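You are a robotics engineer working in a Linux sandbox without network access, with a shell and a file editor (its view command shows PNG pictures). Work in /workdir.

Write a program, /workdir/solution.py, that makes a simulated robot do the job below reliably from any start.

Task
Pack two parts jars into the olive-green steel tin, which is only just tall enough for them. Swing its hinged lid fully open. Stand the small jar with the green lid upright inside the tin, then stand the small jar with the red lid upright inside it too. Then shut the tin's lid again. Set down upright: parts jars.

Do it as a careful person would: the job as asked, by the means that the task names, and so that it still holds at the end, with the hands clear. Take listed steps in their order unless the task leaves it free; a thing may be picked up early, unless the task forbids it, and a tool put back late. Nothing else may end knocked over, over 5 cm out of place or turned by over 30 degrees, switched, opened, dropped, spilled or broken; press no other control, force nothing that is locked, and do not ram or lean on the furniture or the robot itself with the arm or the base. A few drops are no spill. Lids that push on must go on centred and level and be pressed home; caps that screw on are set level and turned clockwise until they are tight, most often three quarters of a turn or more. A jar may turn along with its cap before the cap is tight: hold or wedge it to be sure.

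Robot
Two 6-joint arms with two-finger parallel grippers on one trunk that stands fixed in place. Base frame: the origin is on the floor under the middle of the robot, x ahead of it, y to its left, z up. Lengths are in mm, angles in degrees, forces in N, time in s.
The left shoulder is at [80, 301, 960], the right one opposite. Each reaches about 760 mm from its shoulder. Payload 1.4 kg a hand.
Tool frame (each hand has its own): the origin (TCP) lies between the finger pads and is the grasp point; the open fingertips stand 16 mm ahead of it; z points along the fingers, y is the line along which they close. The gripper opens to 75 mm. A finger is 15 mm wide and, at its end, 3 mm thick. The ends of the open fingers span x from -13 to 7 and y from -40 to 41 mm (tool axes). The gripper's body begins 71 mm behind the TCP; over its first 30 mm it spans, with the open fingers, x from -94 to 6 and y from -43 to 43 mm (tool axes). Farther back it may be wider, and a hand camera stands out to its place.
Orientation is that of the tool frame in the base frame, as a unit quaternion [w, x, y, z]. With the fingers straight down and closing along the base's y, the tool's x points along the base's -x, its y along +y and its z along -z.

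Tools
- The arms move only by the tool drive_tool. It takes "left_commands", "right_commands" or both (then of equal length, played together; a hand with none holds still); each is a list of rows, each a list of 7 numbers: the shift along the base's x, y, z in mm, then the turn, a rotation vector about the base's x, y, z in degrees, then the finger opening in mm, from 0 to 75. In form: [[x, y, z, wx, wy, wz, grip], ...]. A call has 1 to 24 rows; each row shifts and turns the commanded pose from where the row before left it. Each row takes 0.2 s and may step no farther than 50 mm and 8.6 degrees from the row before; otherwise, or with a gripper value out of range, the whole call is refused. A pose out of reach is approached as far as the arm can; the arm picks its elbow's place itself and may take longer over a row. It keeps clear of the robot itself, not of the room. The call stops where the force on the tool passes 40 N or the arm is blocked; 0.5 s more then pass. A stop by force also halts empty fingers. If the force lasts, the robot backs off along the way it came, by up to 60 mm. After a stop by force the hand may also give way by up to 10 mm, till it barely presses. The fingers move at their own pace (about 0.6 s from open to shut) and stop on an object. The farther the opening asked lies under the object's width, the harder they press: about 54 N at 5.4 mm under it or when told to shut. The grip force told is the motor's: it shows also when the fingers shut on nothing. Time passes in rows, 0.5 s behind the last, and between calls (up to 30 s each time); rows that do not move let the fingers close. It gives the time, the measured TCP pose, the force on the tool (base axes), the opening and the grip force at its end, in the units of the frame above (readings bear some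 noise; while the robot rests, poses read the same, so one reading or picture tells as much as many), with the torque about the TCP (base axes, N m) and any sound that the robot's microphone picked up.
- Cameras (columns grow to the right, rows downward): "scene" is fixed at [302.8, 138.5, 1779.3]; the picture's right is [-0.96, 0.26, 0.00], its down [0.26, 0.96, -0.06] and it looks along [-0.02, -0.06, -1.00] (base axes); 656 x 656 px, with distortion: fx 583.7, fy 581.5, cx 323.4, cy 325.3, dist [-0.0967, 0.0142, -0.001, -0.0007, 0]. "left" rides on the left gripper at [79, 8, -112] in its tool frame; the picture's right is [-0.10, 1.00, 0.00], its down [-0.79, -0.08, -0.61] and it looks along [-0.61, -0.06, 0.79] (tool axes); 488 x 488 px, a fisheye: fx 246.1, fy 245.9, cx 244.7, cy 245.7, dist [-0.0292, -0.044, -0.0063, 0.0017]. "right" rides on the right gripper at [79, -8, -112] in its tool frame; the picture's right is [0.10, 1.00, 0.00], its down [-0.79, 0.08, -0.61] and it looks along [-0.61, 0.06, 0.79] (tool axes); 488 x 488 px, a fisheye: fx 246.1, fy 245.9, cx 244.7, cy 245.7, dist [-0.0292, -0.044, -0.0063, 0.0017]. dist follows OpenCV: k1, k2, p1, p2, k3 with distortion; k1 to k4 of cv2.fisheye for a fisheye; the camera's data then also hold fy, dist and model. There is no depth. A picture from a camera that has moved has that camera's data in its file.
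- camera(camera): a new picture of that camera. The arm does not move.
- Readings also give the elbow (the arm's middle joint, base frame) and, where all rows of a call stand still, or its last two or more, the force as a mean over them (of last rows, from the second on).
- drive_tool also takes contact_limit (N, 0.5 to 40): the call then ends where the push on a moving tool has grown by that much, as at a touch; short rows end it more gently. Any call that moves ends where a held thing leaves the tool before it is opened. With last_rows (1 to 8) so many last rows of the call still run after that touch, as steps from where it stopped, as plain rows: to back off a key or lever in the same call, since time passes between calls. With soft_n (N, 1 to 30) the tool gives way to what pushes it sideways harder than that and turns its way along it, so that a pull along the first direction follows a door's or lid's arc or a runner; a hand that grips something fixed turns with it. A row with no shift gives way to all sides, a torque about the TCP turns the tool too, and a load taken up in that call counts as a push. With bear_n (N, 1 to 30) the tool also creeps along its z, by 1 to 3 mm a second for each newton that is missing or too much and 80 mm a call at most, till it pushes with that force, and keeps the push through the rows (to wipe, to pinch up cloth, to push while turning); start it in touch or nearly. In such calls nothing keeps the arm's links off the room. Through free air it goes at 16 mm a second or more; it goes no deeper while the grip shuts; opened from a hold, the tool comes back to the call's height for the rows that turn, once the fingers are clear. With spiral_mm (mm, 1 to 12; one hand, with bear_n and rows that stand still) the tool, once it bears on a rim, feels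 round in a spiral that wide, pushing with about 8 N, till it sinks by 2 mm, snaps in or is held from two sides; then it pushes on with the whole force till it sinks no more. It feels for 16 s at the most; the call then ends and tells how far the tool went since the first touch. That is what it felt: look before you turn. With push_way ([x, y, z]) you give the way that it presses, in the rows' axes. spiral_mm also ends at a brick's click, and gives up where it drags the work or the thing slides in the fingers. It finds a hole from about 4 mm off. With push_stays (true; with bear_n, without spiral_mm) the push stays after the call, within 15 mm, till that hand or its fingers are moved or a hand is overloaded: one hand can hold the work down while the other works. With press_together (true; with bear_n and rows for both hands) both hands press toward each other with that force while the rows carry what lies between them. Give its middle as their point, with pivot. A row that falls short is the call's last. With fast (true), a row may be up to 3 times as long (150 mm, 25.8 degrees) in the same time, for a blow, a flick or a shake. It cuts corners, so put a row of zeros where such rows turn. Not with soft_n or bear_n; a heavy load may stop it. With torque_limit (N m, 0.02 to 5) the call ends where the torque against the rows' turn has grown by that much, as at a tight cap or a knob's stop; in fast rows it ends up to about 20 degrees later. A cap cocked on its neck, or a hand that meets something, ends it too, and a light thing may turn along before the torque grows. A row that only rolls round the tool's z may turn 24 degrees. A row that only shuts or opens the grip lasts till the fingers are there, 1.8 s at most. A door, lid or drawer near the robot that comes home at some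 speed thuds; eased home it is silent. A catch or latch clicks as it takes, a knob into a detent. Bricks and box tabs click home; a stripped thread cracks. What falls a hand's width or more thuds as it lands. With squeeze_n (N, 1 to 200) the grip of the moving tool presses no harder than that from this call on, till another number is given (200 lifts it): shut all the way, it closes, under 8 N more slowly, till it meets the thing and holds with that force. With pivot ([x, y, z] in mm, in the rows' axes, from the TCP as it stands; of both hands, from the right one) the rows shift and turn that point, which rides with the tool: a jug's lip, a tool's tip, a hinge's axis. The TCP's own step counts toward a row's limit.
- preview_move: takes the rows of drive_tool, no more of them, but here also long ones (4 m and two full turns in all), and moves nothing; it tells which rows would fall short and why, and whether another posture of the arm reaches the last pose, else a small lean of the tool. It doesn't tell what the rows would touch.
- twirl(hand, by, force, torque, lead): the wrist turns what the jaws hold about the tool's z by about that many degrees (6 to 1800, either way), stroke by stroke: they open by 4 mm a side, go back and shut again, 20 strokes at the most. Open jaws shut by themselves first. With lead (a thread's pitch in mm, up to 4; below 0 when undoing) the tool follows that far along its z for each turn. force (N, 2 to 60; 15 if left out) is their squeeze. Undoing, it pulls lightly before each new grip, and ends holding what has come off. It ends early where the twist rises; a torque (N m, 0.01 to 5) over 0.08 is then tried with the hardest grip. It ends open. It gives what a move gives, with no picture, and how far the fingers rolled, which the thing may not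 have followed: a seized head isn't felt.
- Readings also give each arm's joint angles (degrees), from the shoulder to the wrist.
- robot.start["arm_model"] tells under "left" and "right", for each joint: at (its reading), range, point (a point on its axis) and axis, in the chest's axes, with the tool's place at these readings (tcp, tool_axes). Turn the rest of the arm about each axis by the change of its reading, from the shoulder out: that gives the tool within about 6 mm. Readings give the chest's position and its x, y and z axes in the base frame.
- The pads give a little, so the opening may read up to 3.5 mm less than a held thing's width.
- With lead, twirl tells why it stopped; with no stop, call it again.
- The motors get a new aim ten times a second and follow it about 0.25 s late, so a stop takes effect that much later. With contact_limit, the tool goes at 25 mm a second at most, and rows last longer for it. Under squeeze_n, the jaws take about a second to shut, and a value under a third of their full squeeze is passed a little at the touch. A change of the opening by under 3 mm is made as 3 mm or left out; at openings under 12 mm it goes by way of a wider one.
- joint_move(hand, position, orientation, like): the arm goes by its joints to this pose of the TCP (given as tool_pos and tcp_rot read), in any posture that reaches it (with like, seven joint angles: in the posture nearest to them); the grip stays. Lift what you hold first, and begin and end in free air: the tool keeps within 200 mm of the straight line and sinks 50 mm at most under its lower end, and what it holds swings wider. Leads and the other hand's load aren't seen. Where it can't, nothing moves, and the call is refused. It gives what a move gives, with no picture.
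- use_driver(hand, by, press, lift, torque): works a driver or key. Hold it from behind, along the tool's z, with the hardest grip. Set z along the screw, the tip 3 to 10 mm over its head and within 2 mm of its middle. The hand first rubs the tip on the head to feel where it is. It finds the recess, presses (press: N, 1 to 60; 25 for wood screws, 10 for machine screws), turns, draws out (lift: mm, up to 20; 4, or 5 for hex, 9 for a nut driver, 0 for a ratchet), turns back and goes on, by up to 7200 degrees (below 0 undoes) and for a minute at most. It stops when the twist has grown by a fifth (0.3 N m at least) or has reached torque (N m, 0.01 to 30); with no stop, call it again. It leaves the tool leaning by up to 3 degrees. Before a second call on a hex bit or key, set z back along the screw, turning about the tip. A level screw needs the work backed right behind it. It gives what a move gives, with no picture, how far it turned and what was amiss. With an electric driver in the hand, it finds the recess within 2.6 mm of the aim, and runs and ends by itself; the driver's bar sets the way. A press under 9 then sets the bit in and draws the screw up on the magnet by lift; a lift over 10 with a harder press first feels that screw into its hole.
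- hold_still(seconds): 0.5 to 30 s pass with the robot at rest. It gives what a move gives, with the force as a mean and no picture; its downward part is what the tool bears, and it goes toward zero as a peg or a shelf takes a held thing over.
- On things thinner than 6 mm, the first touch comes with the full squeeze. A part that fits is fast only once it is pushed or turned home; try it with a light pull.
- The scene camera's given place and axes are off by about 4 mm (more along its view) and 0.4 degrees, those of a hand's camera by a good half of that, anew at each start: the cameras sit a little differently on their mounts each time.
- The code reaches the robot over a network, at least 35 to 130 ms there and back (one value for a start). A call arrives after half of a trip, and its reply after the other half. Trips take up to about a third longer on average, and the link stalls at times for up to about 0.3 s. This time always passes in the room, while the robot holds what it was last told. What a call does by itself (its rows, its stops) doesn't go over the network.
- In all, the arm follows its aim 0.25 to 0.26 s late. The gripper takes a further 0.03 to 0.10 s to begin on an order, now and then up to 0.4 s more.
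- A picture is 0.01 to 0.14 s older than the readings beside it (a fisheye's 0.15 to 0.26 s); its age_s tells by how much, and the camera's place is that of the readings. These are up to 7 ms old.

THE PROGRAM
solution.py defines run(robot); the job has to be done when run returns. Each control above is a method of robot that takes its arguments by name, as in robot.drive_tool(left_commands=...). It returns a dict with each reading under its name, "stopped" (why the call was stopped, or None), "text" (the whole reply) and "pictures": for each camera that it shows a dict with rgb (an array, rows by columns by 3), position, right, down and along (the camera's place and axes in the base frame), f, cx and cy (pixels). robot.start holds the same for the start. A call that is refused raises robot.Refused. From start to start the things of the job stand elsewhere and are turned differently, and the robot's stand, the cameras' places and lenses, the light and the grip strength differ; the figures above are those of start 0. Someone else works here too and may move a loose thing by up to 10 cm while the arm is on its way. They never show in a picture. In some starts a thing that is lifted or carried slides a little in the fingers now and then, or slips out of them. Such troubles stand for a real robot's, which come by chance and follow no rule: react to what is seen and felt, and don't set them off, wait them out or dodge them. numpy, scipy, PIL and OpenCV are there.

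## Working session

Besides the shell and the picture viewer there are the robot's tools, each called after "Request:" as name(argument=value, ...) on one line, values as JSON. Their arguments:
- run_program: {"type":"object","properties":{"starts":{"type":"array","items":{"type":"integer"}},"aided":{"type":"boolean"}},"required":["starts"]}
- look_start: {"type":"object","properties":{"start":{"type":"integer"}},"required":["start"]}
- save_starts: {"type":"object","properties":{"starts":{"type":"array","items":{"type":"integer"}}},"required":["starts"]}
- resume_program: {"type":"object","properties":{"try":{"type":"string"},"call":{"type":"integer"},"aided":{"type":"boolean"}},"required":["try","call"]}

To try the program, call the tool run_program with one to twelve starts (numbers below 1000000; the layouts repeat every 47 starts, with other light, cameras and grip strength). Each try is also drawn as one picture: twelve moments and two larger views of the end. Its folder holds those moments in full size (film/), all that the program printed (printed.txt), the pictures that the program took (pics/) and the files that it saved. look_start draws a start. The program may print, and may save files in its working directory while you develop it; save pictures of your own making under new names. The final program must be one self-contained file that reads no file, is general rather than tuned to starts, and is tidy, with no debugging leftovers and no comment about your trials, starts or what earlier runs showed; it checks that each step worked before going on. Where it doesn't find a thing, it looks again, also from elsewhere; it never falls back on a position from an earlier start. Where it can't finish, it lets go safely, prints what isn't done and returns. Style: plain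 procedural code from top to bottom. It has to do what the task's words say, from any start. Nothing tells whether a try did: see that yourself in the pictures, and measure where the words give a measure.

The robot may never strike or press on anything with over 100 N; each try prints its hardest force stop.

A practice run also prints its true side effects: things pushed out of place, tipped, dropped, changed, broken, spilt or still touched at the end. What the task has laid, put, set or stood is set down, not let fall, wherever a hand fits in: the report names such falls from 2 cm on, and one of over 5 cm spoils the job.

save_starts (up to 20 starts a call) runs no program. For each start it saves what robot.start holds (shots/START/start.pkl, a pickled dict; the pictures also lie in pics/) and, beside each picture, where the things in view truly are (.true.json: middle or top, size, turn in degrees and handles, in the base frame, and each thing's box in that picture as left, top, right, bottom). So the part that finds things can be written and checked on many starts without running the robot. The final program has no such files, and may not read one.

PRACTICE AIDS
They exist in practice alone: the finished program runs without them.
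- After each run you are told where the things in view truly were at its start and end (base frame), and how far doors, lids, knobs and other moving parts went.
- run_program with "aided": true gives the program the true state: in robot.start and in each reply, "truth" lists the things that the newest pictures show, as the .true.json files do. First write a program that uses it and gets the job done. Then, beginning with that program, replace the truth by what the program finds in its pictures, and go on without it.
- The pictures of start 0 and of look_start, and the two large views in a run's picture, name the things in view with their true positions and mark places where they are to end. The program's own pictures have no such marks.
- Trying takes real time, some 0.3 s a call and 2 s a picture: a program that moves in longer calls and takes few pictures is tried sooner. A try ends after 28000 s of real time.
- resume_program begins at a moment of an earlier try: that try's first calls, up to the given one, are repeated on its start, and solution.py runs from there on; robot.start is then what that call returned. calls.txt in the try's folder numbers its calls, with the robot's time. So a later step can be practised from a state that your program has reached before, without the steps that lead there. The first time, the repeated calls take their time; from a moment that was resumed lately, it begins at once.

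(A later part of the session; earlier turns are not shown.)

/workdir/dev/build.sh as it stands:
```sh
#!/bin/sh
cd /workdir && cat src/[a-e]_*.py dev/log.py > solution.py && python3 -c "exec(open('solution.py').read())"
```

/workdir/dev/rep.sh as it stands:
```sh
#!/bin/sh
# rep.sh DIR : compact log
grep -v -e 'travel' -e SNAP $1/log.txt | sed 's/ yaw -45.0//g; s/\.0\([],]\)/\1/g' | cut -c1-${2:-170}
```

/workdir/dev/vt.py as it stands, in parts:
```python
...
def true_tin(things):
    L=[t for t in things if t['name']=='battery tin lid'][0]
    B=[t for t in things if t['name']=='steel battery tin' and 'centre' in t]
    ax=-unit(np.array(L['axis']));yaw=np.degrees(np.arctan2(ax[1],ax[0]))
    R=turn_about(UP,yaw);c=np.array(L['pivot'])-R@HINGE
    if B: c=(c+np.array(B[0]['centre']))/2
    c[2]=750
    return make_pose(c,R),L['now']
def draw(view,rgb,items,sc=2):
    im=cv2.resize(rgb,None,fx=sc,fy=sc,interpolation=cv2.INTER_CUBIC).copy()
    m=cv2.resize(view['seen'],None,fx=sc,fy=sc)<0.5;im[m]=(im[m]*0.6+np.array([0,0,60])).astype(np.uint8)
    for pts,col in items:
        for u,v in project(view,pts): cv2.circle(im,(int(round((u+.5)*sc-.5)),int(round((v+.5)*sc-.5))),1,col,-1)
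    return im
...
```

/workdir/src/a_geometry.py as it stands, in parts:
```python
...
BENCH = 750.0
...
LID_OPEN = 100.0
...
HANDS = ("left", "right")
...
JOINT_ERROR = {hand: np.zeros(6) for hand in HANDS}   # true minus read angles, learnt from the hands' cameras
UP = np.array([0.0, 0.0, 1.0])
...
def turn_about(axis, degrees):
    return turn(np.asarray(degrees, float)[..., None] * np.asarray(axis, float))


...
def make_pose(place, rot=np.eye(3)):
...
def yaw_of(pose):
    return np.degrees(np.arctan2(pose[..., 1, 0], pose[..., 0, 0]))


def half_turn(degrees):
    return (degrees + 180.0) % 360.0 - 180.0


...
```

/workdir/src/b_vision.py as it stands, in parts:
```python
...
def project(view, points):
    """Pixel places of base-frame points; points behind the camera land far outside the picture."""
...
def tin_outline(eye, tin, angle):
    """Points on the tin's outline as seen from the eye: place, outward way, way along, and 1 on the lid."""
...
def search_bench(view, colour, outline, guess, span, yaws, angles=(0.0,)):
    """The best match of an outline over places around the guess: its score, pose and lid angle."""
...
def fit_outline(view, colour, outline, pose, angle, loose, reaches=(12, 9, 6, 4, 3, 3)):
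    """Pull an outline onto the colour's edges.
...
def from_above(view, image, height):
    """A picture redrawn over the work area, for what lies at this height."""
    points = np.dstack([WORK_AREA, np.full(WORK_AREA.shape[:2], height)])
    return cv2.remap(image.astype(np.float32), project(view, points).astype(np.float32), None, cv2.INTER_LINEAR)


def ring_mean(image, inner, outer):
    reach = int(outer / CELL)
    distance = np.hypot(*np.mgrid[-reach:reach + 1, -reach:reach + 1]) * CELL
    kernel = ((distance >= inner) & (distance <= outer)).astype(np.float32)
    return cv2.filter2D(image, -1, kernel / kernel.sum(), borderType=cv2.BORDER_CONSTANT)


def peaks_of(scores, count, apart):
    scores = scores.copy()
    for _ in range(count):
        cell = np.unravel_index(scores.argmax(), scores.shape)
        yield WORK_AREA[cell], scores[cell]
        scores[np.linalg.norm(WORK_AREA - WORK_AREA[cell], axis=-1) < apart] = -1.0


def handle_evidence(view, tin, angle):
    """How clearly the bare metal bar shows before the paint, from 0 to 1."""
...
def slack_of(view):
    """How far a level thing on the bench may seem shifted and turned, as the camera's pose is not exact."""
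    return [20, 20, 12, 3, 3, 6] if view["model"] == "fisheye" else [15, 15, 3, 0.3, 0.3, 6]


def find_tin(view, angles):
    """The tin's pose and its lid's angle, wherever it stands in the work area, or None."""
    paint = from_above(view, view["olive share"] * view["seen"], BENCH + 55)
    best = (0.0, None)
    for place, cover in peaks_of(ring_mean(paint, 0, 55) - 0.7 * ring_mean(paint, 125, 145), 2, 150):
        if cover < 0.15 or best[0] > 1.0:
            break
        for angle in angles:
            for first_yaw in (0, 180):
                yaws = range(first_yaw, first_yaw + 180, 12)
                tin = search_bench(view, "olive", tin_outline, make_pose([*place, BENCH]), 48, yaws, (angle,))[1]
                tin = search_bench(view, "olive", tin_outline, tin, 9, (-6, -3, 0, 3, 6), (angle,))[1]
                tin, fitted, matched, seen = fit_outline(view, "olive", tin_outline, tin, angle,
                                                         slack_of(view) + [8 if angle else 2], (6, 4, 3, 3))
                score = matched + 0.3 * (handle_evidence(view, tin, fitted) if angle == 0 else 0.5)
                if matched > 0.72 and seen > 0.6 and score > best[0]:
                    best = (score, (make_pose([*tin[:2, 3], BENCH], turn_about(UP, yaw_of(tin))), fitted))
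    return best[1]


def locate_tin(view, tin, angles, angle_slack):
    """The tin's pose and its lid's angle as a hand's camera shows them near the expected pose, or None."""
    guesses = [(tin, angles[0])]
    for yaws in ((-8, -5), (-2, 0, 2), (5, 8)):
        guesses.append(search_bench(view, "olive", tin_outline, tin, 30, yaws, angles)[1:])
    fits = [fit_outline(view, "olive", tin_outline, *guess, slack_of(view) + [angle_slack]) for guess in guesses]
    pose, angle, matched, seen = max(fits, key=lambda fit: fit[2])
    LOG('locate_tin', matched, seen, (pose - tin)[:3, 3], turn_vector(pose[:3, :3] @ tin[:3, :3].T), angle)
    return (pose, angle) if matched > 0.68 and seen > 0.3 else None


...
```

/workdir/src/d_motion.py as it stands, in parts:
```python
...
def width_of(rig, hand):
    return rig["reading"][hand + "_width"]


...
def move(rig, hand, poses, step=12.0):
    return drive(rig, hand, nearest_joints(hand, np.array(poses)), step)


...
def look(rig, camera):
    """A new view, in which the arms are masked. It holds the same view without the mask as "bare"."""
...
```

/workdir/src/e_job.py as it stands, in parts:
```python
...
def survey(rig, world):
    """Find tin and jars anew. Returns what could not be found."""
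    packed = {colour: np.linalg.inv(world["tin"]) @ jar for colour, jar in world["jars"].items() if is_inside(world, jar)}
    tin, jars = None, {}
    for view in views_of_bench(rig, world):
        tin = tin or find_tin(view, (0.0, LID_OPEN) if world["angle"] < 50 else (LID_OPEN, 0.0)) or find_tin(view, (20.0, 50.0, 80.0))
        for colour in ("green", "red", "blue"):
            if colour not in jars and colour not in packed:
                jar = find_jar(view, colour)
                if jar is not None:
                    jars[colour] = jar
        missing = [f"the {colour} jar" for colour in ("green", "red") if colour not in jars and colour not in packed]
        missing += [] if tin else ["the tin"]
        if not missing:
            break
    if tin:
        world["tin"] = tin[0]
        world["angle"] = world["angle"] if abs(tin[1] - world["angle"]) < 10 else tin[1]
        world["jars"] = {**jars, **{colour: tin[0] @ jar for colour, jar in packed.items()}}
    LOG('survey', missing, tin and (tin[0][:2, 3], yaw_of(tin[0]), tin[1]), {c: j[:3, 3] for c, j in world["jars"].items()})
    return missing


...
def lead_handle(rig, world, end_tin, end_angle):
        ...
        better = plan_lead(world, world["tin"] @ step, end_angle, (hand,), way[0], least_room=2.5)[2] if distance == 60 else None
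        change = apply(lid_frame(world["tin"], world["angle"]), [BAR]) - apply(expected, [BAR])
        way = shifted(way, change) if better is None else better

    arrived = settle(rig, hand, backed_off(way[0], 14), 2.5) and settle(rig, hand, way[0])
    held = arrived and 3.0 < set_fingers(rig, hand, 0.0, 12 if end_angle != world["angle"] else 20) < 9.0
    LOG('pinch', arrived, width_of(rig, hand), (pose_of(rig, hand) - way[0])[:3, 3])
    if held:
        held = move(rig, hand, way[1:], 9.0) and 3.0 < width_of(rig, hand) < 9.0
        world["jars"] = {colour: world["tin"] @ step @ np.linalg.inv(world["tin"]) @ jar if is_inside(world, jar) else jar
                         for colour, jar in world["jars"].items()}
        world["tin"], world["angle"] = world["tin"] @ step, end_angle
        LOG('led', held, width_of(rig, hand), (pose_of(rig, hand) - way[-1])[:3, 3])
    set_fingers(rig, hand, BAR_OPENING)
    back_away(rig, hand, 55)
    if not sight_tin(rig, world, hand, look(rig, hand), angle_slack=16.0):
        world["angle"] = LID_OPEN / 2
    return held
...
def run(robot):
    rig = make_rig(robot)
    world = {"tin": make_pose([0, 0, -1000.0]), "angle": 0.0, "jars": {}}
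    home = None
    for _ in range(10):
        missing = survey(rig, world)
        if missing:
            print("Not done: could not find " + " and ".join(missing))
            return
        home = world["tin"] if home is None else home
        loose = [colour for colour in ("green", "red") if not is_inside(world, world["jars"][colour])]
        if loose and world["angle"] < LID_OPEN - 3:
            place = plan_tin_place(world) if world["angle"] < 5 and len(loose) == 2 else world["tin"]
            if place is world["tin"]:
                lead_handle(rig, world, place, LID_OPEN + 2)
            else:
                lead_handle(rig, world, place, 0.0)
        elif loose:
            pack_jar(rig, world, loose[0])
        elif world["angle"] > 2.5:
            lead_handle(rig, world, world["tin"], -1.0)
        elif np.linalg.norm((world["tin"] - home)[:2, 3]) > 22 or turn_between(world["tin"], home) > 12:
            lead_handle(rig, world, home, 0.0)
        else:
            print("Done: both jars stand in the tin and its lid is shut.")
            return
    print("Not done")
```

```bash
cd /workdir && for s in 8 9 10; do echo == $s; dev/rep.sh runs/009_start$s 150 | grep -v -e calibrate -e 'TRUTH lid=[-0-9.]*$'; done
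```

```text
== 8
  16.5 TRUTH lid=-0.0 red=[315, 52, 802]
  16.5 survey () ([499.7 -42.2] 105.56 0.99) {green:[ 553.2 -188.6 808. ] blue:[ 645. -252.2 808. ] red:[313.7 57.1 808. ]}
  16.5 tin place 1.08
  25.4 TRUTH lid=-0.0 steel=[503, -42, 781] yaw 106.0 green=[556, -188, 802] red=[315, 52, 802]
  25.4 locate_tin 0.88 0.87 [ 2.8 -3.5 -5.6] [-1.7 -0.3 -2.1] -0.02
  28.2 TRUTH lid=-0.0 steel=[503, -42, 781] yaw 106.0 green=[556, -188, 802] red=[315, 52, 802]
  28.2 locate_tin 0.90 0.78 [0.2 1.1 2. ] [-0.5 0.4 0.1] -0.05
  33.1 pinch True 5.70 [ 1.9 0.3 -0. ]
  39.4 led True 5.70 [-1.1 -1.1 -4. ]
  43.2 TRUTH lid=99.9 red=[315, 52, 802] steel=[489, -45, 781] yaw 105.0 green=[556, -188, 802]
  43.2 locate_tin 0.94 0.89 [ -5.9 -1. -11.5] [ 0.9 1.4 -0.9] 99.63
  63.3 TRUTH lid=99.9 red=[315, 52, 802]
  63.3 survey () ([486.5 -45.6] 105.22 98.78) {green:[ 553.2 -188.5 808. ] blue:[ 645. -252.2 808. ] red:[313.7 56.8 808. ]}
  69.6 TRUTH lid=99.9 green=[556, -188, 802] steel=[489, -45, 781] yaw 105.0 red=[315, 52, 802]
  69.6 locate_jar green 1.00 1.00 [10. 7.2 -4.7] [-0.4 0.7 0. ]
  73.2 TRUTH lid=99.9 green=[556, -188, 802] steel=[489, -45, 781] yaw 105.0 red=[315, 52, 802]
  73.2 locate_jar green 1.00 1.00 [2.2 1.7 1.4] [-0.7 0.6 -0. ]
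  80.0 grip True 44.90 57.30 [ 0.4 -1. 0.2]
  86.5 TRUTH lid=99.9 green=[506, -90, 885] yaw 50.0 tilt 3 steel=[489, -45, 781] yaw 105.0 red=[315, 52, 802]
  86.5 locate_jar green 0.97 1.00 [-0.9 0.8 2.4] [-2.5 -1.4 -0. ]
  86.5 locate_tin 1.00 0.55 [-2.1 3.9 2. ] [-1.7 1.6 -0.3] 100.02
  95.4 lowered True 44.90 [ 0. -0.5 -1.9] (0.00 0.40 2.60)
 100.5 TRUTH lid=100.0 green=[505, -84, 804] yaw 45.0 steel=[489, -45, 781] yaw 105.0 red=[315, 52, 802]
 100.5 locate_jar green 1.00 1.00 [-1.9 -2.7 1.3] [-1.4 -0.1 -0. ]
 119.5 TRUTH lid=100.0 red=[315, 52, 802]
 119.5 survey () ([486.6 -45.8] 105.31 98.99) {blue:[ 644.9 -252.3 808. ] red:[313.8 57.1 808. ] green:[502.5 -83.5 809.3]}
 124.4 TRUTH lid=100.0 red=[315, 52, 802] steel=[489, -45, 781] yaw 105.0 green=[505, -84, 804] yaw 45.0
 124.4 locate_jar red 0.90 1.00 [ 1. -0.2 -2.2] [0.4 0.2 0. ]
 125.9 TRUTH lid=100.0 red=[315, 52, 802] steel=[489, -45, 781] yaw 105.0 green=[505, -84, 804] yaw 45.0
 125.9 locate_jar red 0.93 1.00 [ 0.6 -0.8 0.3] [-0.2 1. 0. ]
 131.2 grip True 43.70 57.10 [1.2 0.1 0.2]
 137.4 TRUTH lid=100.0 red=[485, -16, 885] yaw -10.0 tilt 1 green=[505, -84, 804] yaw 45.0 steel=[489, -45, 781] yaw 105.0
 137.4 locate_jar red 0.95 1.00 [ 2.9 -2.7 -1.2] [-1.7 1.7 -0. ]
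 137.4 locate_tin 0.99 0.61 [-1.2 3.4 -1.6] [0.6 2.4 1.5] 101.18
 143.2 lowered True 43.70 [ 0.5 -0.2 -1.3] (0.70 -0.90 2.50)
 148.3 TRUTH lid=100.0 red=[487, -9, 804] yaw -7.0 green=[505, -84, 804] yaw 45.0 steel=[489, -45, 781] yaw 105.0
 148.3 locate_jar red 1.00 1.00 [-2.1 3.1 0.7] [ 0.6 0.6 -0. ]
 156.3 survey () ([486.4 -45.6] 105.26 98.87) {blue:[ 645. -252.2 808. ] green:[502.3 -83.3 809.3] red:[484.1 -9.7 809.4]}
 164.2 TRUTH lid=100.0 green=[505, -84, 804] yaw 45.0 red=[487, -9, 804] yaw -7.0 steel=[489, -45, 781] yaw 105.0
 164.2 locate_tin 0.97 0.91 [12.3 7.7 -6.8] [-0.1 1.3 -0.7] 100.25
 166.2 TRUTH lid=100.0 red=[487, -9, 804] yaw -7.0 green=[505, -84, 804] yaw 45.0 steel=[489, -45, 781] yaw 105.0
 166.2 locate_tin 0.96 0.87 [ 0.3 -1.3 -0.4] [-0.2 0.3 -0.3] 100.63
 171.2 pinch True 5.70 [1.9 1. 2. ]
 171.2 HEARD heard: thud
 177.4 led True 5.70 [-4.3 1.5 5.1]
 181.2 TRUTH lid=-0.0 red=[488, -8, 804] yaw -7.0 green=[506, -84, 804] yaw 44.0 steel=[490, -44, 781] yaw 105.0
 181.2 locate_tin 0.92 0.83 [-5.7 -0.9 2.2] [-0.8 1. 0.4] 3.47
 188.0 survey () ([487.2 -45. ] 104.60 0.94) {blue:[ 644.9 -252.2 808. ] green:[502.6 -82.9 809.3] red:[485.3 -9.1 809.4]}
 195.1 TRUTH lid=-0.0 green=[506, -84, 804] yaw 44.0 red=[488, -8, 804] yaw -7.0 steel=[490, -44, 781] yaw 105.0
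 195.1 locate_tin 0.92 0.86 [5.8 7.1 1.4] [-1. 0.6 0.7] 1.23
 196.9 TRUTH lid=-0.0 red=[488, -8, 804] yaw -7.0 green=[506, -84, 804] yaw 44.0 steel=[490, -44, 781] yaw 105.0
 196.9 locate_tin 0.90 0.80 [0.6 0.3 0.7] [ 0.2 0.1 -0.1] 0.89
 202.8 pinch True 5.70 [ 0.7 0.2 -0.2]
 204.0 led True 5.70 [ 0.2 -0. 3.7]
 207.9 TRUTH lid=-0.0 red=[488, -8, 804] yaw -7.0 green=[506, -84, 804] yaw 44.0 steel=[490, -44, 781] yaw 105.0
 207.9 locate_tin 0.92 0.81 [ 1.4 -0.6 0.5] [ 0.6 -0.7 -0.1] 1.13
 214.8 survey () ([487.1 -45. ] 104.64 0.86) {blue:[ 645. -252.2 808. ] green:[502.6 -82.9 809.3] red:[485.2 -9.1 809.4]}
 214.8 END cpu 10.21
== 9
   6.8 TRUTH lid=-0.0 red=[349, 179, 802]
   6.8 survey () ([486.9 37.1] 72.65 1.29) {green:[591.4 -62.8 808. ] red:[350.3 177.2 808. ] blue:[ 683.7 -126.2 808. ]}
   6.8 tin place 0.95
  14.8 TRUTH lid=-0.0 steel=[484, 38, 781] yaw 73.0 green=[589, -61, 802] red=[349, 179, 802]
  14.8 locate_tin 0.95 0.92 [-3.5 0.5 1.1] [-0.9 0.5 -3.6] -0.02
  16.4 TRUTH lid=-0.0 steel=[484, 38, 781] yaw 73.0 green=[589, -61, 802] red=[349, 179, 802]
  16.4 locate_tin 0.91 0.81 [-0.5 2.2 -0.6] [0.1 0.2 0.3] 0.03
  21.3 pinch True 5.80 [ 1. 0.3 -2.1]
  28.0 led True 5.80 [-0.1 -0.7 -2.2]
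  31.7 TRUTH lid=95.3 red=[349, 179, 802] steel=[482, 39, 781] yaw 72.0 green=[589, -61, 802]
  31.7 locate_tin 0.94 0.89 [-3.4 0.7 -5.9] [ 1.2 0.6 -0.2] 94.82
  39.1 TRUTH lid=95.3 red=[349, 179, 802]
  39.1 survey () ([484. 37.5] 72.25 95.12) {green:[591.4 -62.8 808. ] red:[350.3 177.2 808. ] blue:[ 683.8 -126.2 808. ]}
  48.1 TRUTH lid=95.3 red=[349, 179, 802] steel=[482, 39, 781] yaw 72.0 green=[589, -61, 802]
  48.1 locate_tin 0.97 0.90 [-3. 0. -3.3] [ 1.2 1.6 -0. ] 95.17
  50.6 TRUTH lid=95.3 red=[349, 179, 802] steel=[482, 39, 781] yaw 72.0 green=[589, -61, 802]
  50.6 locate_tin 0.95 0.89 [ 0.6 -0.4 -0.7] [ 0.1 0.3 -0.3] 95.42
  55.5 pinch True 5.70 [-0. 1.3 -1.4]
  56.6 led True 5.70 [1.8 1.6 0.7]
  60.7 TRUTH lid=97.8 red=[349, 179, 802] steel=[481, 40, 781] yaw 72.0 green=[589, -61, 802]
  60.7 locate_tin 0.94 0.91 [-1.3 0.8 1.4] [-0.1 -0.3 0.3] 97.83
  68.8 TRUTH lid=97.8 red=[349, 179, 802]
  68.8 survey () ([482.9 38.2] 72.30 97.63) {green:[591.4 -62.8 808. ] red:[350.3 177.2 808. ] blue:[ 683.8 -126.2 808. ]}
  75.1 TRUTH lid=97.8 green=[589, -61, 802] steel=[481, 40, 781] yaw 72.0
  75.1 locate_jar green 0.98 1.00 [-0.5 -1.3 -5.9] [-0.2 0.5 0. ]
  77.8 TRUTH lid=97.8 green=[589, -61, 802] steel=[481, 40, 781] yaw 72.0
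  77.8 locate_jar green 1.00 1.00 [ 3.1 -2.1 -0.9] [ 0. 0.1 -0. ]
  83.9 grip True 43.20 60.60 [-1. 0.4 -2.2]
  89.7 TRUTH lid=97.8 green=[475, 0, 891] yaw 6.0 tilt 1 steel=[481, 40, 781] yaw 72.0 red=[349, 179, 802]
  89.7 locate_jar green 0.73 1.00 [0. 3.1 1.2] [-0.4 2.1 0. ]
  89.7 locate_tin 0.94 0.60 [-4.2 -5.1 -2.3] [-1.2 1.8 -0.5] 98.28
  97.5 lowered True 43.20 [-0.9 -0.4 -3. ] (1.00 -0.20 0.90)
 102.5 TRUTH lid=97.8 green=[472, -3, 804] yaw 6.0 steel=[481, 40, 781] yaw 72.0 red=[349, 179, 802]
 102.5 locate_jar green 0.97 1.00 [-2.7 -1.9 1.6] [-0.5 1.2 0. ]
 108.1 TRUTH lid=97.8 red=[349, 179, 802]
 108.1 survey () ([482.9 38.2] 72.31 97.58) {red:[350.3 177.1 808. ] blue:[ 683.8 -126.2 808. ] green:[475.3 -2.7 808.5]}
 115.0 TRUTH lid=97.8 red=[349, 179, 802] steel=[481, 40, 781] yaw 72.0 green=[472, -3, 804] yaw 6.0
 115.0 locate_jar red 1.00 1.00 [-2.2 4.7 1.1] [-0.1 0.3 0. ]
 117.5 TRUTH lid=97.8 red=[349, 179, 802] steel=[481, 40, 781] yaw 72.0 green=[472, -3, 804] yaw 6.0
 117.5 locate_jar red 1.00 1.00 [ 0.6 -0.4 -0.4] [-0.3 0.6 0. ]
 121.4 grip True 44.90 59.90 [ 0.1 -0.2 -0. ]
 128.2 TRUTH lid=97.8 red=[495, 61, 889] yaw -53.0 tilt 1 green=[472, -3, 804] yaw 6.0 steel=[481, 40, 781] yaw 72.0
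 128.2 locate_jar red 0.92 1.00 [-1.1 -0.6 -1.1] [-1.2 1.2 -0. ]
 128.2 locate_tin 0.99 0.62 [-5.4 5.8 0.7] [ 0.4 2.5 -0.3] 99.68
 136.1 lowered True 44.90 [ 0.8 -1.1 0.8] (0.10 0.50 2.90)
 141.2 TRUTH lid=97.9 red=[494, 63, 804] yaw -48.0 green=[472, -3, 804] yaw 6.0 steel=[481, 40, 781] yaw 72.0
 141.2 locate_jar red 1.00 1.00 [-0.9 0.3 -1.8] [-0.5 -0.2 0. ]
 153.8 survey () ([469.7 64. ] 162.70 99.69) {blue:[ 683.8 -126.2 808. ] green:[510.7 56.8 808.5] red:[448.1 79.2 809.1]}
 161.8 TRUTH lid=97.9 green=[472, -3, 804] yaw 6.0 red=[494, 63, 804] yaw -48.0 steel=[481, 40, 781] yaw 72.0
 161.8 locate_tin 0.27 0.88 [ 43.2 -11.6 -11.8] [ 4.1 -2.2 2.3] 99.63
 171.1 survey () ([482.8 38.3] 72.31 97.58) {blue:[ 683.8 -126.2 808. ] green:[475.3 -2.7 808.5] red:[498.2 59.8 809.1]}
 178.8 TRUTH lid=97.9 red=[494, 63, 804] yaw -48.0 green=[472, -3, 804] yaw 6.0 steel=[481, 40, 781] yaw 72.0
 178.8 locate_tin 0.90 0.90 [ 1.4 3.9 -1.6] [0.2 0.8 0.1] 97.80
 180.6 TRUTH lid=97.9 red=[494, 63, 804] yaw -48.0 green=[472, -3, 804] yaw 6.0 steel=[481, 40, 781] yaw 72.0
 180.6 locate_tin 0.92 0.87 [1.4 2. 0.1] [ 0.2 -0.1 0.5] 97.68
 185.4 pinch True 5.70 [ 1.9 -0.6 0.3]
 190.9 HEARD heard: thud
 192.0 led True 5.80 [3.1 0.2 0.8]
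 195.8 TRUTH lid=-0.0 red=[494, 63, 804] yaw -48.0 green=[472, -3, 804] yaw 6.0 steel=[480, 40, 781] yaw 72.0
 195.8 locate_tin 0.94 0.83 [ 3.8 -1. 1. ] [-0.9 -0.6 -0.6] 0.49
 202.5 survey () ([483.7 38.5] 72.33 1.21) {blue:[ 683.8 -126.2 808. ] green:[476.2 -2.4 808.5] red:[499.1 60.1 809.1]}
 202.5 END cpu 11.60
== 10
   6.9 TRUTH lid=-0.0 red=[442, 202, 802]
   6.9 survey () ([495.1 10.8] -36.41 0.46) {green:[677.7 -36.3 808. ] red:[436.4 204.4 808. ] blue:[769.7 -99.6 808. ]}
   6.9 tin place 2.29
  13.5 TRUTH lid=-0.0 steel=[501, 10, 781] yaw -37.0 red=[442, 202, 802] green=[682, -39, 802]
  13.5 locate_tin 0.97 0.90 [ -0.4 -16.5 -0.1] [-4. 1.6 1. ] 0.43
  15.2 TRUTH lid=-0.0 steel=[501, 10, 781] yaw -37.0 green=[682, -39, 802] red=[442, 202, 802]
  15.2 locate_tin 0.97 0.85 [2.3 0.9 0.2] [-0.7 -0.2 0.3] 0.55
  23.8 pinch True 5.60 [-0.2 0.1 -1.4]
  32.6 led True 5.60 [-2.3 0.5 4.6]
  37.3 TRUTH lid=100.0 red=[442, 202, 802] steel=[510, 7, 781] yaw -34.0 green=[682, -39, 802]
  37.3 locate_tin 0.92 0.83 [5.6 8.7 1.2] [ 2.2 -1.6 2.3] 99.95
  44.2 TRUTH lid=100.0 red=[442, 202, 802]
  44.2 survey () ([504.6 7.9] -34.13 100.15) {green:[677.7 -36.3 808. ] red:[436.3 204.3 808. ] blue:[769.6 -99.7 808. ]}
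  51.5 TRUTH lid=100.0 green=[682, -39, 802] steel=[510, 7, 781] yaw -34.0
  51.5 locate_jar green 1.00 1.00 [10.9 5.7 -1.7] [ 1. 0.5 -0. ]
  54.3 TRUTH lid=100.0 green=[682, -39, 802] steel=[510, 7, 781] yaw -34.0
  54.3 locate_jar green 1.00 1.00 [2.4 0.5 0.4] [ 0.9 0.1 -0. ]
  59.2 grip True 42.40 58.50 [ 1.1 1. -1.6]
  64.7 TRUTH lid=100.0 green=[521, -8, 886] yaw -58.0 tilt 1 steel=[510, 7, 781] yaw -34.0 red=[442, 202, 802]
  64.7 locate_jar green 0.92 1.00 [3.6 2.3 2.5] [ 3.1 -2.3 -0. ]
  64.7 locate_tin 1.00 0.60 [7.9 7.4 0.4] [ 1.6 0.6 -0.1] 98.81
  72.8 lowered True 42.00 [2.5 2.4 0.4] (0.20 -0.60 1.50)
  78.0 TRUTH lid=100.0 green=[528, -5, 804] yaw -54.0 steel=[510, 7, 781] yaw -34.0 red=[442, 202, 802]
  78.0 locate_jar green 1.00 1.00 [-13.2 -3.4 -0.5] [-0.4 -0. -0. ]
  84.5 TRUTH lid=100.0 red=[442, 202, 802]
  84.5 survey () ([504.5 7.8] -34.13 100.18) {red:[436.3 204.4 808. ] blue:[769.6 -99.6 808. ] green:[524.7 -4.7 809.8]}
  91.4 TRUTH lid=100.0 red=[442, 202, 802] steel=[510, 7, 781] yaw -34.0
  91.4 locate_jar red 1.00 1.00 [ 1.2 2.7 -0.7] [-0.2 0. 0. ]
  94.0 TRUTH lid=100.0 red=[442, 202, 802] steel=[510, 7, 781] yaw -34.0 green=[528, -5, 804] yaw -54.0
  94.0 locate_jar red 1.00 1.00 [ 0.2 2. -0.7] [-0.5 0.2 0. ]
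  98.1 grip True 44.80 58.60 [-0.6 0.7 -1.7]
 104.2 TRUTH lid=100.0 red=[471, 13, 884] yaw 11.0 tilt 1 green=[528, -5, 804] yaw -54.0 steel=[510, 7, 781] yaw -34.0
 104.2 locate_jar red 0.92 1.00 [ 1.9 -1.9 -1.5] [-0.7 -0.7 -0. ]
 104.2 locate_tin 0.98 0.59 [4.9 3.4 1.4] [-1.5 0. 0.6] 99.98
 112.3 lowered True 44.80 [ 0.7 -0.8 -1.9] (2.00 -1.30 2.60)
 117.5 TRUTH lid=100.0 red=[476, 20, 804] yaw 11.0 green=[528, -5, 804] yaw -54.0 steel=[510, 7, 781] yaw -34.0
 117.5 locate_jar red 1.00 1.00 [ 0.9 -3. 0.9] [0.9 0.4 0. ]
 124.0 survey () ([504.6 7.8] -34.13 100.15) {blue:[769.6 -99.6 808. ] green:[524.7 -4.6 809.8] red:[470.2 18.7 808.9]}
 131.0 TRUTH lid=100.0 red=[476, 20, 804] yaw 11.0 green=[528, -5, 804] yaw -54.0 steel=[510, 7, 781] yaw -34.0
 131.0 locate_tin 0.95 0.84 [-0.7 7.7 -0.1] [ 0.4 -0.9 -0.3] 99.80
 134.7 TRUTH lid=100.0 green=[528, -5, 804] yaw -54.0 red=[476, 20, 804] yaw 11.0 steel=[510, 7, 781] yaw -34.0
 134.7 locate_tin 0.95 0.78 [1.1 0. 0.1] [ 0.1 -0.1 0.1] 99.95
 139.8 pinch True 5.60 [ 0.6 -0.4 -0.5]
 145.2 HEARD heard: thud
 148.4 led True 5.60 [ 0.4 -0.6 1.8]
 152.2 TRUTH lid=-0.0 red=[474, 22, 804] yaw 11.0 green=[525, -3, 804] yaw -55.0 steel=[508, 9, 781] yaw -35.0
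 152.2 locate_tin 0.97 0.86 [-1. -2.6 -1. ] [-0.7 0.7 -0.5] 0.89
 157.9 survey () ([502.6 10.1] -34.66 0.53) {blue:[769.6 -99.6 808. ] green:[522.6 -2.6 809.8] red:[468.3 21.3 808.9]}
 157.9 END cpu 6.75
```

```bash
cd /workdir && cat dev/vt.py dev/t9.py dev/mont.py && grep -n -B1 -A2 'SNAP' runs/009_start9/log.txt | grep -e SNAP | sed -n 16,24p
```

```text
import sys,pickle,json,glob,time
LOG=lambda *a:None
exec(open('/workdir/src/a_geometry.py').read());exec(open('/workdir/src/b_vision.py').read())
np.set_printoptions(precision=1,suppress=True,linewidth=170)
def rpose(r,h):
    w,x,y,z=r[h+'_tcp_rot'];return make_pose(r[h+'_tool_pos'],Rotation.from_quat([x,y,z,w]).as_matrix())
def arms_of(r): return {h:(rpose(r,h),r[h+'_width']) for h in HANDS}
def true_tin(things):
    L=[t for t in things if t['name']=='battery tin lid'][0]
    B=[t for t in things if t['name']=='steel battery tin' and 'centre' in t]
    ax=-unit(np.array(L['axis']));yaw=np.degrees(np.arctan2(ax[1],ax[0]))
    R=turn_about(UP,yaw);c=np.array(L['pivot'])-R@HINGE
    if B: c=(c+np.array(B[0]['centre']))/2
    c[2]=750
    return make_pose(c,R),L['now']
def draw(view,rgb,items,sc=2):
    im=cv2.resize(rgb,None,fx=sc,fy=sc,interpolation=cv2.INTER_CUBIC).copy()
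    m=cv2.resize(view['seen'],None,fx=sc,fy=sc)<0.5;im[m]=(im[m]*0.6+np.array([0,0,60])).astype(np.uint8)
    for pts,col in items:
        for u,v in project(view,pts): cv2.circle(im,(int(round((u+.5)*sc-.5)),int(round((v+.5)*sc-.5))),1,col,-1)
    return im
def barpts(tin,a): return apply(lid_frame(tin,a),[BAR+[x,0,0] for x in (-22,-11,0,11,22)])
def shot(s):
    th={}
    for c in ['left','right','scene']:
        for t in json.load(open(f'/workdir/shots/{s}/pics/000_{c}.true.json'))['things']: th[t['name']+('_top' if 'top' in t else '')]=t
    return pickle.load(open(f'/workdir/shots/{s}/start.pkl','rb')),th

def view_of(pic,r):
    v=make_view(pic)
    for h,(p,o) in arms_of(r).items(): v=masked(v,*body_balls(h,p,o))
    return v
exec(open('dev/vt.py').read());exec(open('src/c_planning.py').read())
def true_world(s):
    d,t=shot(s);T,a=true_tin(list(t.values()))
    g=t.get('green jar lid');r=t.get('red jar lid');b=t.get('blue jar lid')
    g=np.array(g['centre']) if g else None;r=np.array(r['centre']) if r else None
    if g is None:g=r+[240,-240,0]
    if r is None:r=g+[0,340,0]
    b=np.array(b['centre']) if b else g+([92,-63,0] if abs(g[0]-r[0])>50 else [20,-110,0])
    return {'tin':T,'angle':0.,'jars':{k:make_pose([*p[:2],808]) for k,p in (('green',g),('red',r),('blue',b))}}
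def lt(tin,P):
    R=tin[:3,:3].T@P[:3,:3];y=R[:,1]*np.sign(R[1,1]) if abs(R[1,1])>1e-3 else R[:,1];return round(np.degrees(np.arctan2(-y[2],y[1]))),round(np.degrees(np.arcsin(-R[0,2]*np.sign(R[0,0]))))
if __name__=='__main__':
  q=np.array([20,30,80,40,25,-50.]);print(solve_arm('left',tool_pose('left',q))[0])
  for s in range(40):
    w=true_world(s);t0=time.time();c,h,arc=plan_swing(w,100.);t1=time.time()
    pc,side=plan_packing(w);t2=time.time();w['angle']=100.
    g=plan_transfer(w,'green',(side,))
    if g[1]: w['jars']['green']=w['tin']@g[3]
    r=plan_transfer(w,'red')
    f=lambda g:(f'{g[0]:.1f}',g[1],g[1] and (round(np.degrees(np.arcsin(-g[2][2,0]))),g[3][:2,3].tolist(),round(yaw_of(np.linalg.inv(w["tin"])@g[4]))))
    print(s,f'{c:.1f}',h,h and (lt(w['tin'],arc[0]),lt(w['tin'],arc[-1])),f'| {pc:.1f}',*f(g),*f(r),f'{t1-t0:.1f} {t2-t1:.1f}')
import sys,cv2,numpy as np
out=sys.argv[1];cols=int(sys.argv[2]);sz=int(sys.argv[3]);ims=[]
for f in sys.argv[4:]:
    i=cv2.imread(f);i=cv2.resize(i,(sz,int(sz*i.shape[0]/i.shape[1])),interpolation=cv2.INTER_CUBIC if sz>i.shape[1] else cv2.INTER_AREA)
    cv2.putText(i,f.split('/')[-1],(2,12),0,0.45,(0,255,255),1);ims.append(i)
while len(ims)%cols: ims.append(ims[0]*0)
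cv2.imwrite(out,np.vstack([np.hstack(ims[i:i+cols]) for i in range(0,len(ims),cols)]))
67: 117.5 SNAP 16 left call 66
72: 128.2 SNAP 17 left call 72
78: 141.2 SNAP 18 left call 82
82: 147.5 SNAP 19 scene call 85
86: 153.8 SNAP 20 scene call 88
90: 161.8 SNAP 21 right call 91
95: 171.1 SNAP 22 scene call 95
99: 178.8 SNAP 23 left call 98
103: 180.6 SNAP 24 left call 100
```

```bash
cd /workdir && cat > dev/snap.py <<'EOF'
exec(open('/workdir/dev/vt.py').read())
for _n in ('c_planning','d_motion'): exec(open(f'/workdir/src/{_n}.py').read())
def snap(run,n):
    d=pickle.load(open(f'/workdir/runs/{run}/snap{n:03d}.pkl','rb'))
    for h in HANDS: JOINT_ERROR[h]=d['err'][h]
    class R:
        def camera(self,camera): return {'pictures':{camera:d['pic']}}
    rig={'robot':R(),'reading':d['r']}
    return look(rig,d['cam']),d,rig
def things(d):
    t=d['truth'];t=t.get('things',t) if isinstance(t,dict) else t
    return t
def save(name,ims,h=None):
    h=h or max(i.shape[0] for i in ims)
    cv2.imwrite(name,np.hstack([cv2.resize(i,(int(i.shape[1]*h/i.shape[0]),h),interpolation=cv2.INTER_AREA) for i in ims])[...,::-1])
EOF
cat > dev/t19.py <<'EOF'
exec(open('/workdir/dev/snap.py').read())
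ims=[]
for n in (19,20):
    v,d,rig=snap('009_start9',n)
    T=make_pose([482.9,38.2,750],turn_about(UP,72.3))
    f=fit_outline(v,'olive',tin_outline,T,97.6,slack_of(v)+[8],(6,4,3,3));print(f[1:],f[0][:3,3])
    r=find_tin(v,(100.,0.));print(r and (r[0][:2,3],yaw_of(r[0]),r[1]))
    im=draw(v,d['pic']['rgb'],[(tin_outline(v['position'],f[0],f[1])[0],(255,0,0))],3)
    c=(project(v,T[:3,3])*3).astype(int);ims.append(im[max(c[1]-250,0):c[1]+250,max(c[0]-250,0):c[0]+250])
save('pics/a.png',ims)
EOF
python3 dev/t19.py
```

```text
(np.float64(97.5826035187797), np.float64(0.9942528735632183), np.float64(1.0)) [482.8  38.3 751.8]
None
(np.float64(97.59685365083644), np.float64(1.0), np.float64(1.0)) [482.8  38.3 751.7]
(array([469.7,  64. ]), np.float64(162.69650856429882), np.float64(99.68696689433759))
```

View /workdir/pics/a.png

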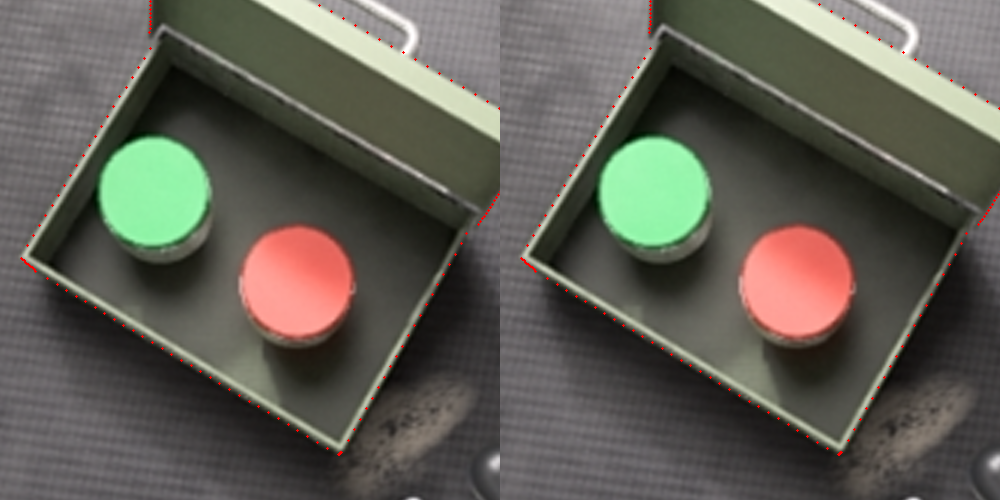

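```bash
cd /workdir && python3 - <<'EOF'
import re
p='src/b_vision.py';s=open(p).read()
a=s.index('def find_tin');b=s.index('def locate_tin')
s=s[:a]+'''def match_tin(view, tin, angle):
    """The outline fitted near a guess: how well it fits (0 if it does not), the tin's pose, and its lid's angle."""
    tin = search_bench(view, "olive", tin_outline, tin, 9, (-6, -3, 0, 3, 6), (angle,))[1]
    tin, fitted, matched, seen = fit_outline(view, "olive", tin_outline, tin, angle,
                                             slack_of(view) + [8 if angle else 2], (6, 4, 3, 3))
    score = matched + 0.3 * (handle_evidence(view, tin, fitted) if angle == 0 else 0.5)
    return score * (matched > 0.72 and seen > 0.6), make_pose([*tin[:2, 3], BENCH], turn_about(UP, yaw_of(tin))), fitted


def find_tin(view, angles, last=None):
    """The tin's pose and its lid's angle, wherever it stands in the work area, or None."""
    fits = [(0.0, None, None)] if last is None else [match_tin(view, last, angles[0])]
    paint = from_above(view, view["olive share"] * view["seen"], BENCH + 55)
    for place, cover in peaks_of(ring_mean(paint, 0, 55) - 0.7 * ring_mean(paint, 125, 145), 3, 60):
        for angle in angles:
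            if cover < 0.12 or max(fit[0] for fit in fits) > 1.05:
                break
            for first_yaw in range(0, 360, 90):
                yaws = range(first_yaw, first_yaw + 90, 10)
                guess = search_bench(view, "olive", tin_outline, make_pose([*place, BENCH]), 48, yaws, (angle,))[1]
                fits.append(match_tin(view, guess, angle))
    score, tin, angle = max(fits, key=lambda fit: fit[0])
    return (tin, angle) if score > 0 else None


'''+s[b:]
open(p,'w').write(s)
p='src/e_job.py';s=open(p).read()
s=s.replace('''        tin = tin or find_tin(view, (0.0, LID_OPEN) if world["angle"] < 50 else (LID_OPEN, 0.0)) or find_tin(view, (20.0, 50.0, 80.0))
''','''        tin = tin or find_tin(view, (0.0, LID_OPEN) if world["angle"] < 50 else (LID_OPEN, 0.0), world["tin"] if world["jars"] else None)
        tin = tin or find_tin(view, (20.0, 50.0, 80.0))
''')
s=s.replace('''        held = move(rig, hand, way[1:], 9.0) and 3.0 < width_of(rig, hand) < 9.0
''','''        held = move(rig, hand, way[:-2], 9.0) and move(rig, hand, way[-2:], 1.8) and 3.0 < width_of(rig, hand) < 9.0
''')
s=s.replace('LID_OPEN + 2)','LID_OPEN + 3)').replace('for _ in range(10):','for _ in range(14):')
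open(p,'w').write(s)
EOF
dev/build.sh
cat > dev/t20.py <<'EOF'
exec(open('/workdir/dev/snap.py').read())
import os
for run in sorted(os.listdir('runs')):
    if not run.startswith('009'): continue
    for f in sorted(glob.glob(f'runs/{run}/snap*.pkl')):
        n=int(f[-7:-4]);d=pickle.load(open(f,'rb'))
        if d['cam']!='scene': continue
        v,d,rig=snap(run,n);T,a=true_tin(things(d));t0=time.process_time()
        r=find_tin(v,(100.,0.) if a>50 else (0.,100.))
        print(run,n,round(a),r and ((r[0]-T)[:2,3],round(half_turn(yaw_of(r[0])-yaw_of(T))),round(r[1]-a)),round(time.process_time()-t0,1),end=' | ')
    print()
EOF
python3 dev/t20.py | sed 's/009_start[0-9]* //g; s/array//g'
```

```text
1 0 (([-5.8,  0.4]), 0, 0) 0.2 | 5 100 (([-5.5,  1.2]), 0, 0) 0.2 | 10 100 (([-5.6,  1. ]), 0, 0) 0.2 | 15 100 (([-5.5,  1.1]), 0, 0) 0.2 | 19 0 (([-5.9,  0.9]), 0, 1) 0.2 | 
1 0 (([ 3.3, -2.2]), 0, 0) 0.2 | 5 98 (([ 3.9, -1.3]), 0, 0) 0.2 | 10 98 (([ 3.9, -1.4]), 0, 0) 0.2 | 15 99 (([ 4. , -1.3]), 0, 0) 0.2 | 19 0 (([ 4.3, -1.2]), 0, 0) 0.2 | 
1 0 (([4.6, 2.1]), 0, 1) 0.2 | 5 100 (([4.3, 1.9]), 0, 0) 0.2 | 10 100 (([4.3, 1.9]), 0, 0) 0.2 | 15 100 (([4.3, 1.8]), 0, 0) 0.2 | 19 0 (([4.1, 2.6]), 0, 1) 0.2 | 
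1 0 (([-0.9,  1.1]), 0, 0) 0.2 | 5 97 (([-0.5,  1. ]), 0, 0) 0.2 | 10 98 (([-0.3,  1. ]), 0, 0) 0.2 | 14 99 (([-1. ,  0.3]), 0, 0) 0.2 | 19 99 (([-1.1,  0.3]), 0, 0) 1.0 | 23 0 (([0.2, 1.1]), 0, 0) 0.2 | 
1 0 (([-3.2, -0.6]), 0, 1) 0.2 | 2 0 (([-3.2, -0.7]), 0, 1) 0.2 | 7 100 (([-2.6, -0.5]), 0, -1) 0.2 | 8 100 (([-2.6, -0.5]), 0, -1) 0.2 | 14 100 (([-2.5, -0.7]), 0, -1) 0.2 | 15 100 (([-2.6, -0.7]), 0, -1) 0.2 | 21 100 (([-2.7, -0.5]), 0, -1) 0.2 | 25 0 (([-3. , -0.2]), 0, 1) 0.2 | 29 0 (([-3.1, -0.2]), 0, 1) 0.2 | 
1 0 (([ 3.5, -0.8]), 0, 1) 0.2 | 5 95 (([ 2.8, -1.8]), 0, 0) 0.2 | 9 98 (([ 2.7, -1.1]), 0, 0) 0.2 | 14 98 (([ 2.7, -1.1]), 0, 0) 0.2 | 19 98 (([ 2.7, -1. ]), 0, 0) 0.2 | 20 98 (([ 2.7, -1.1]), 0, 0) 0.2 | 22 98 (([ 2.6, -1. ]), 0, 0) 0.2 | 26 0 (([ 3.5, -0.8]), 0, 1) 0.2 | 
```

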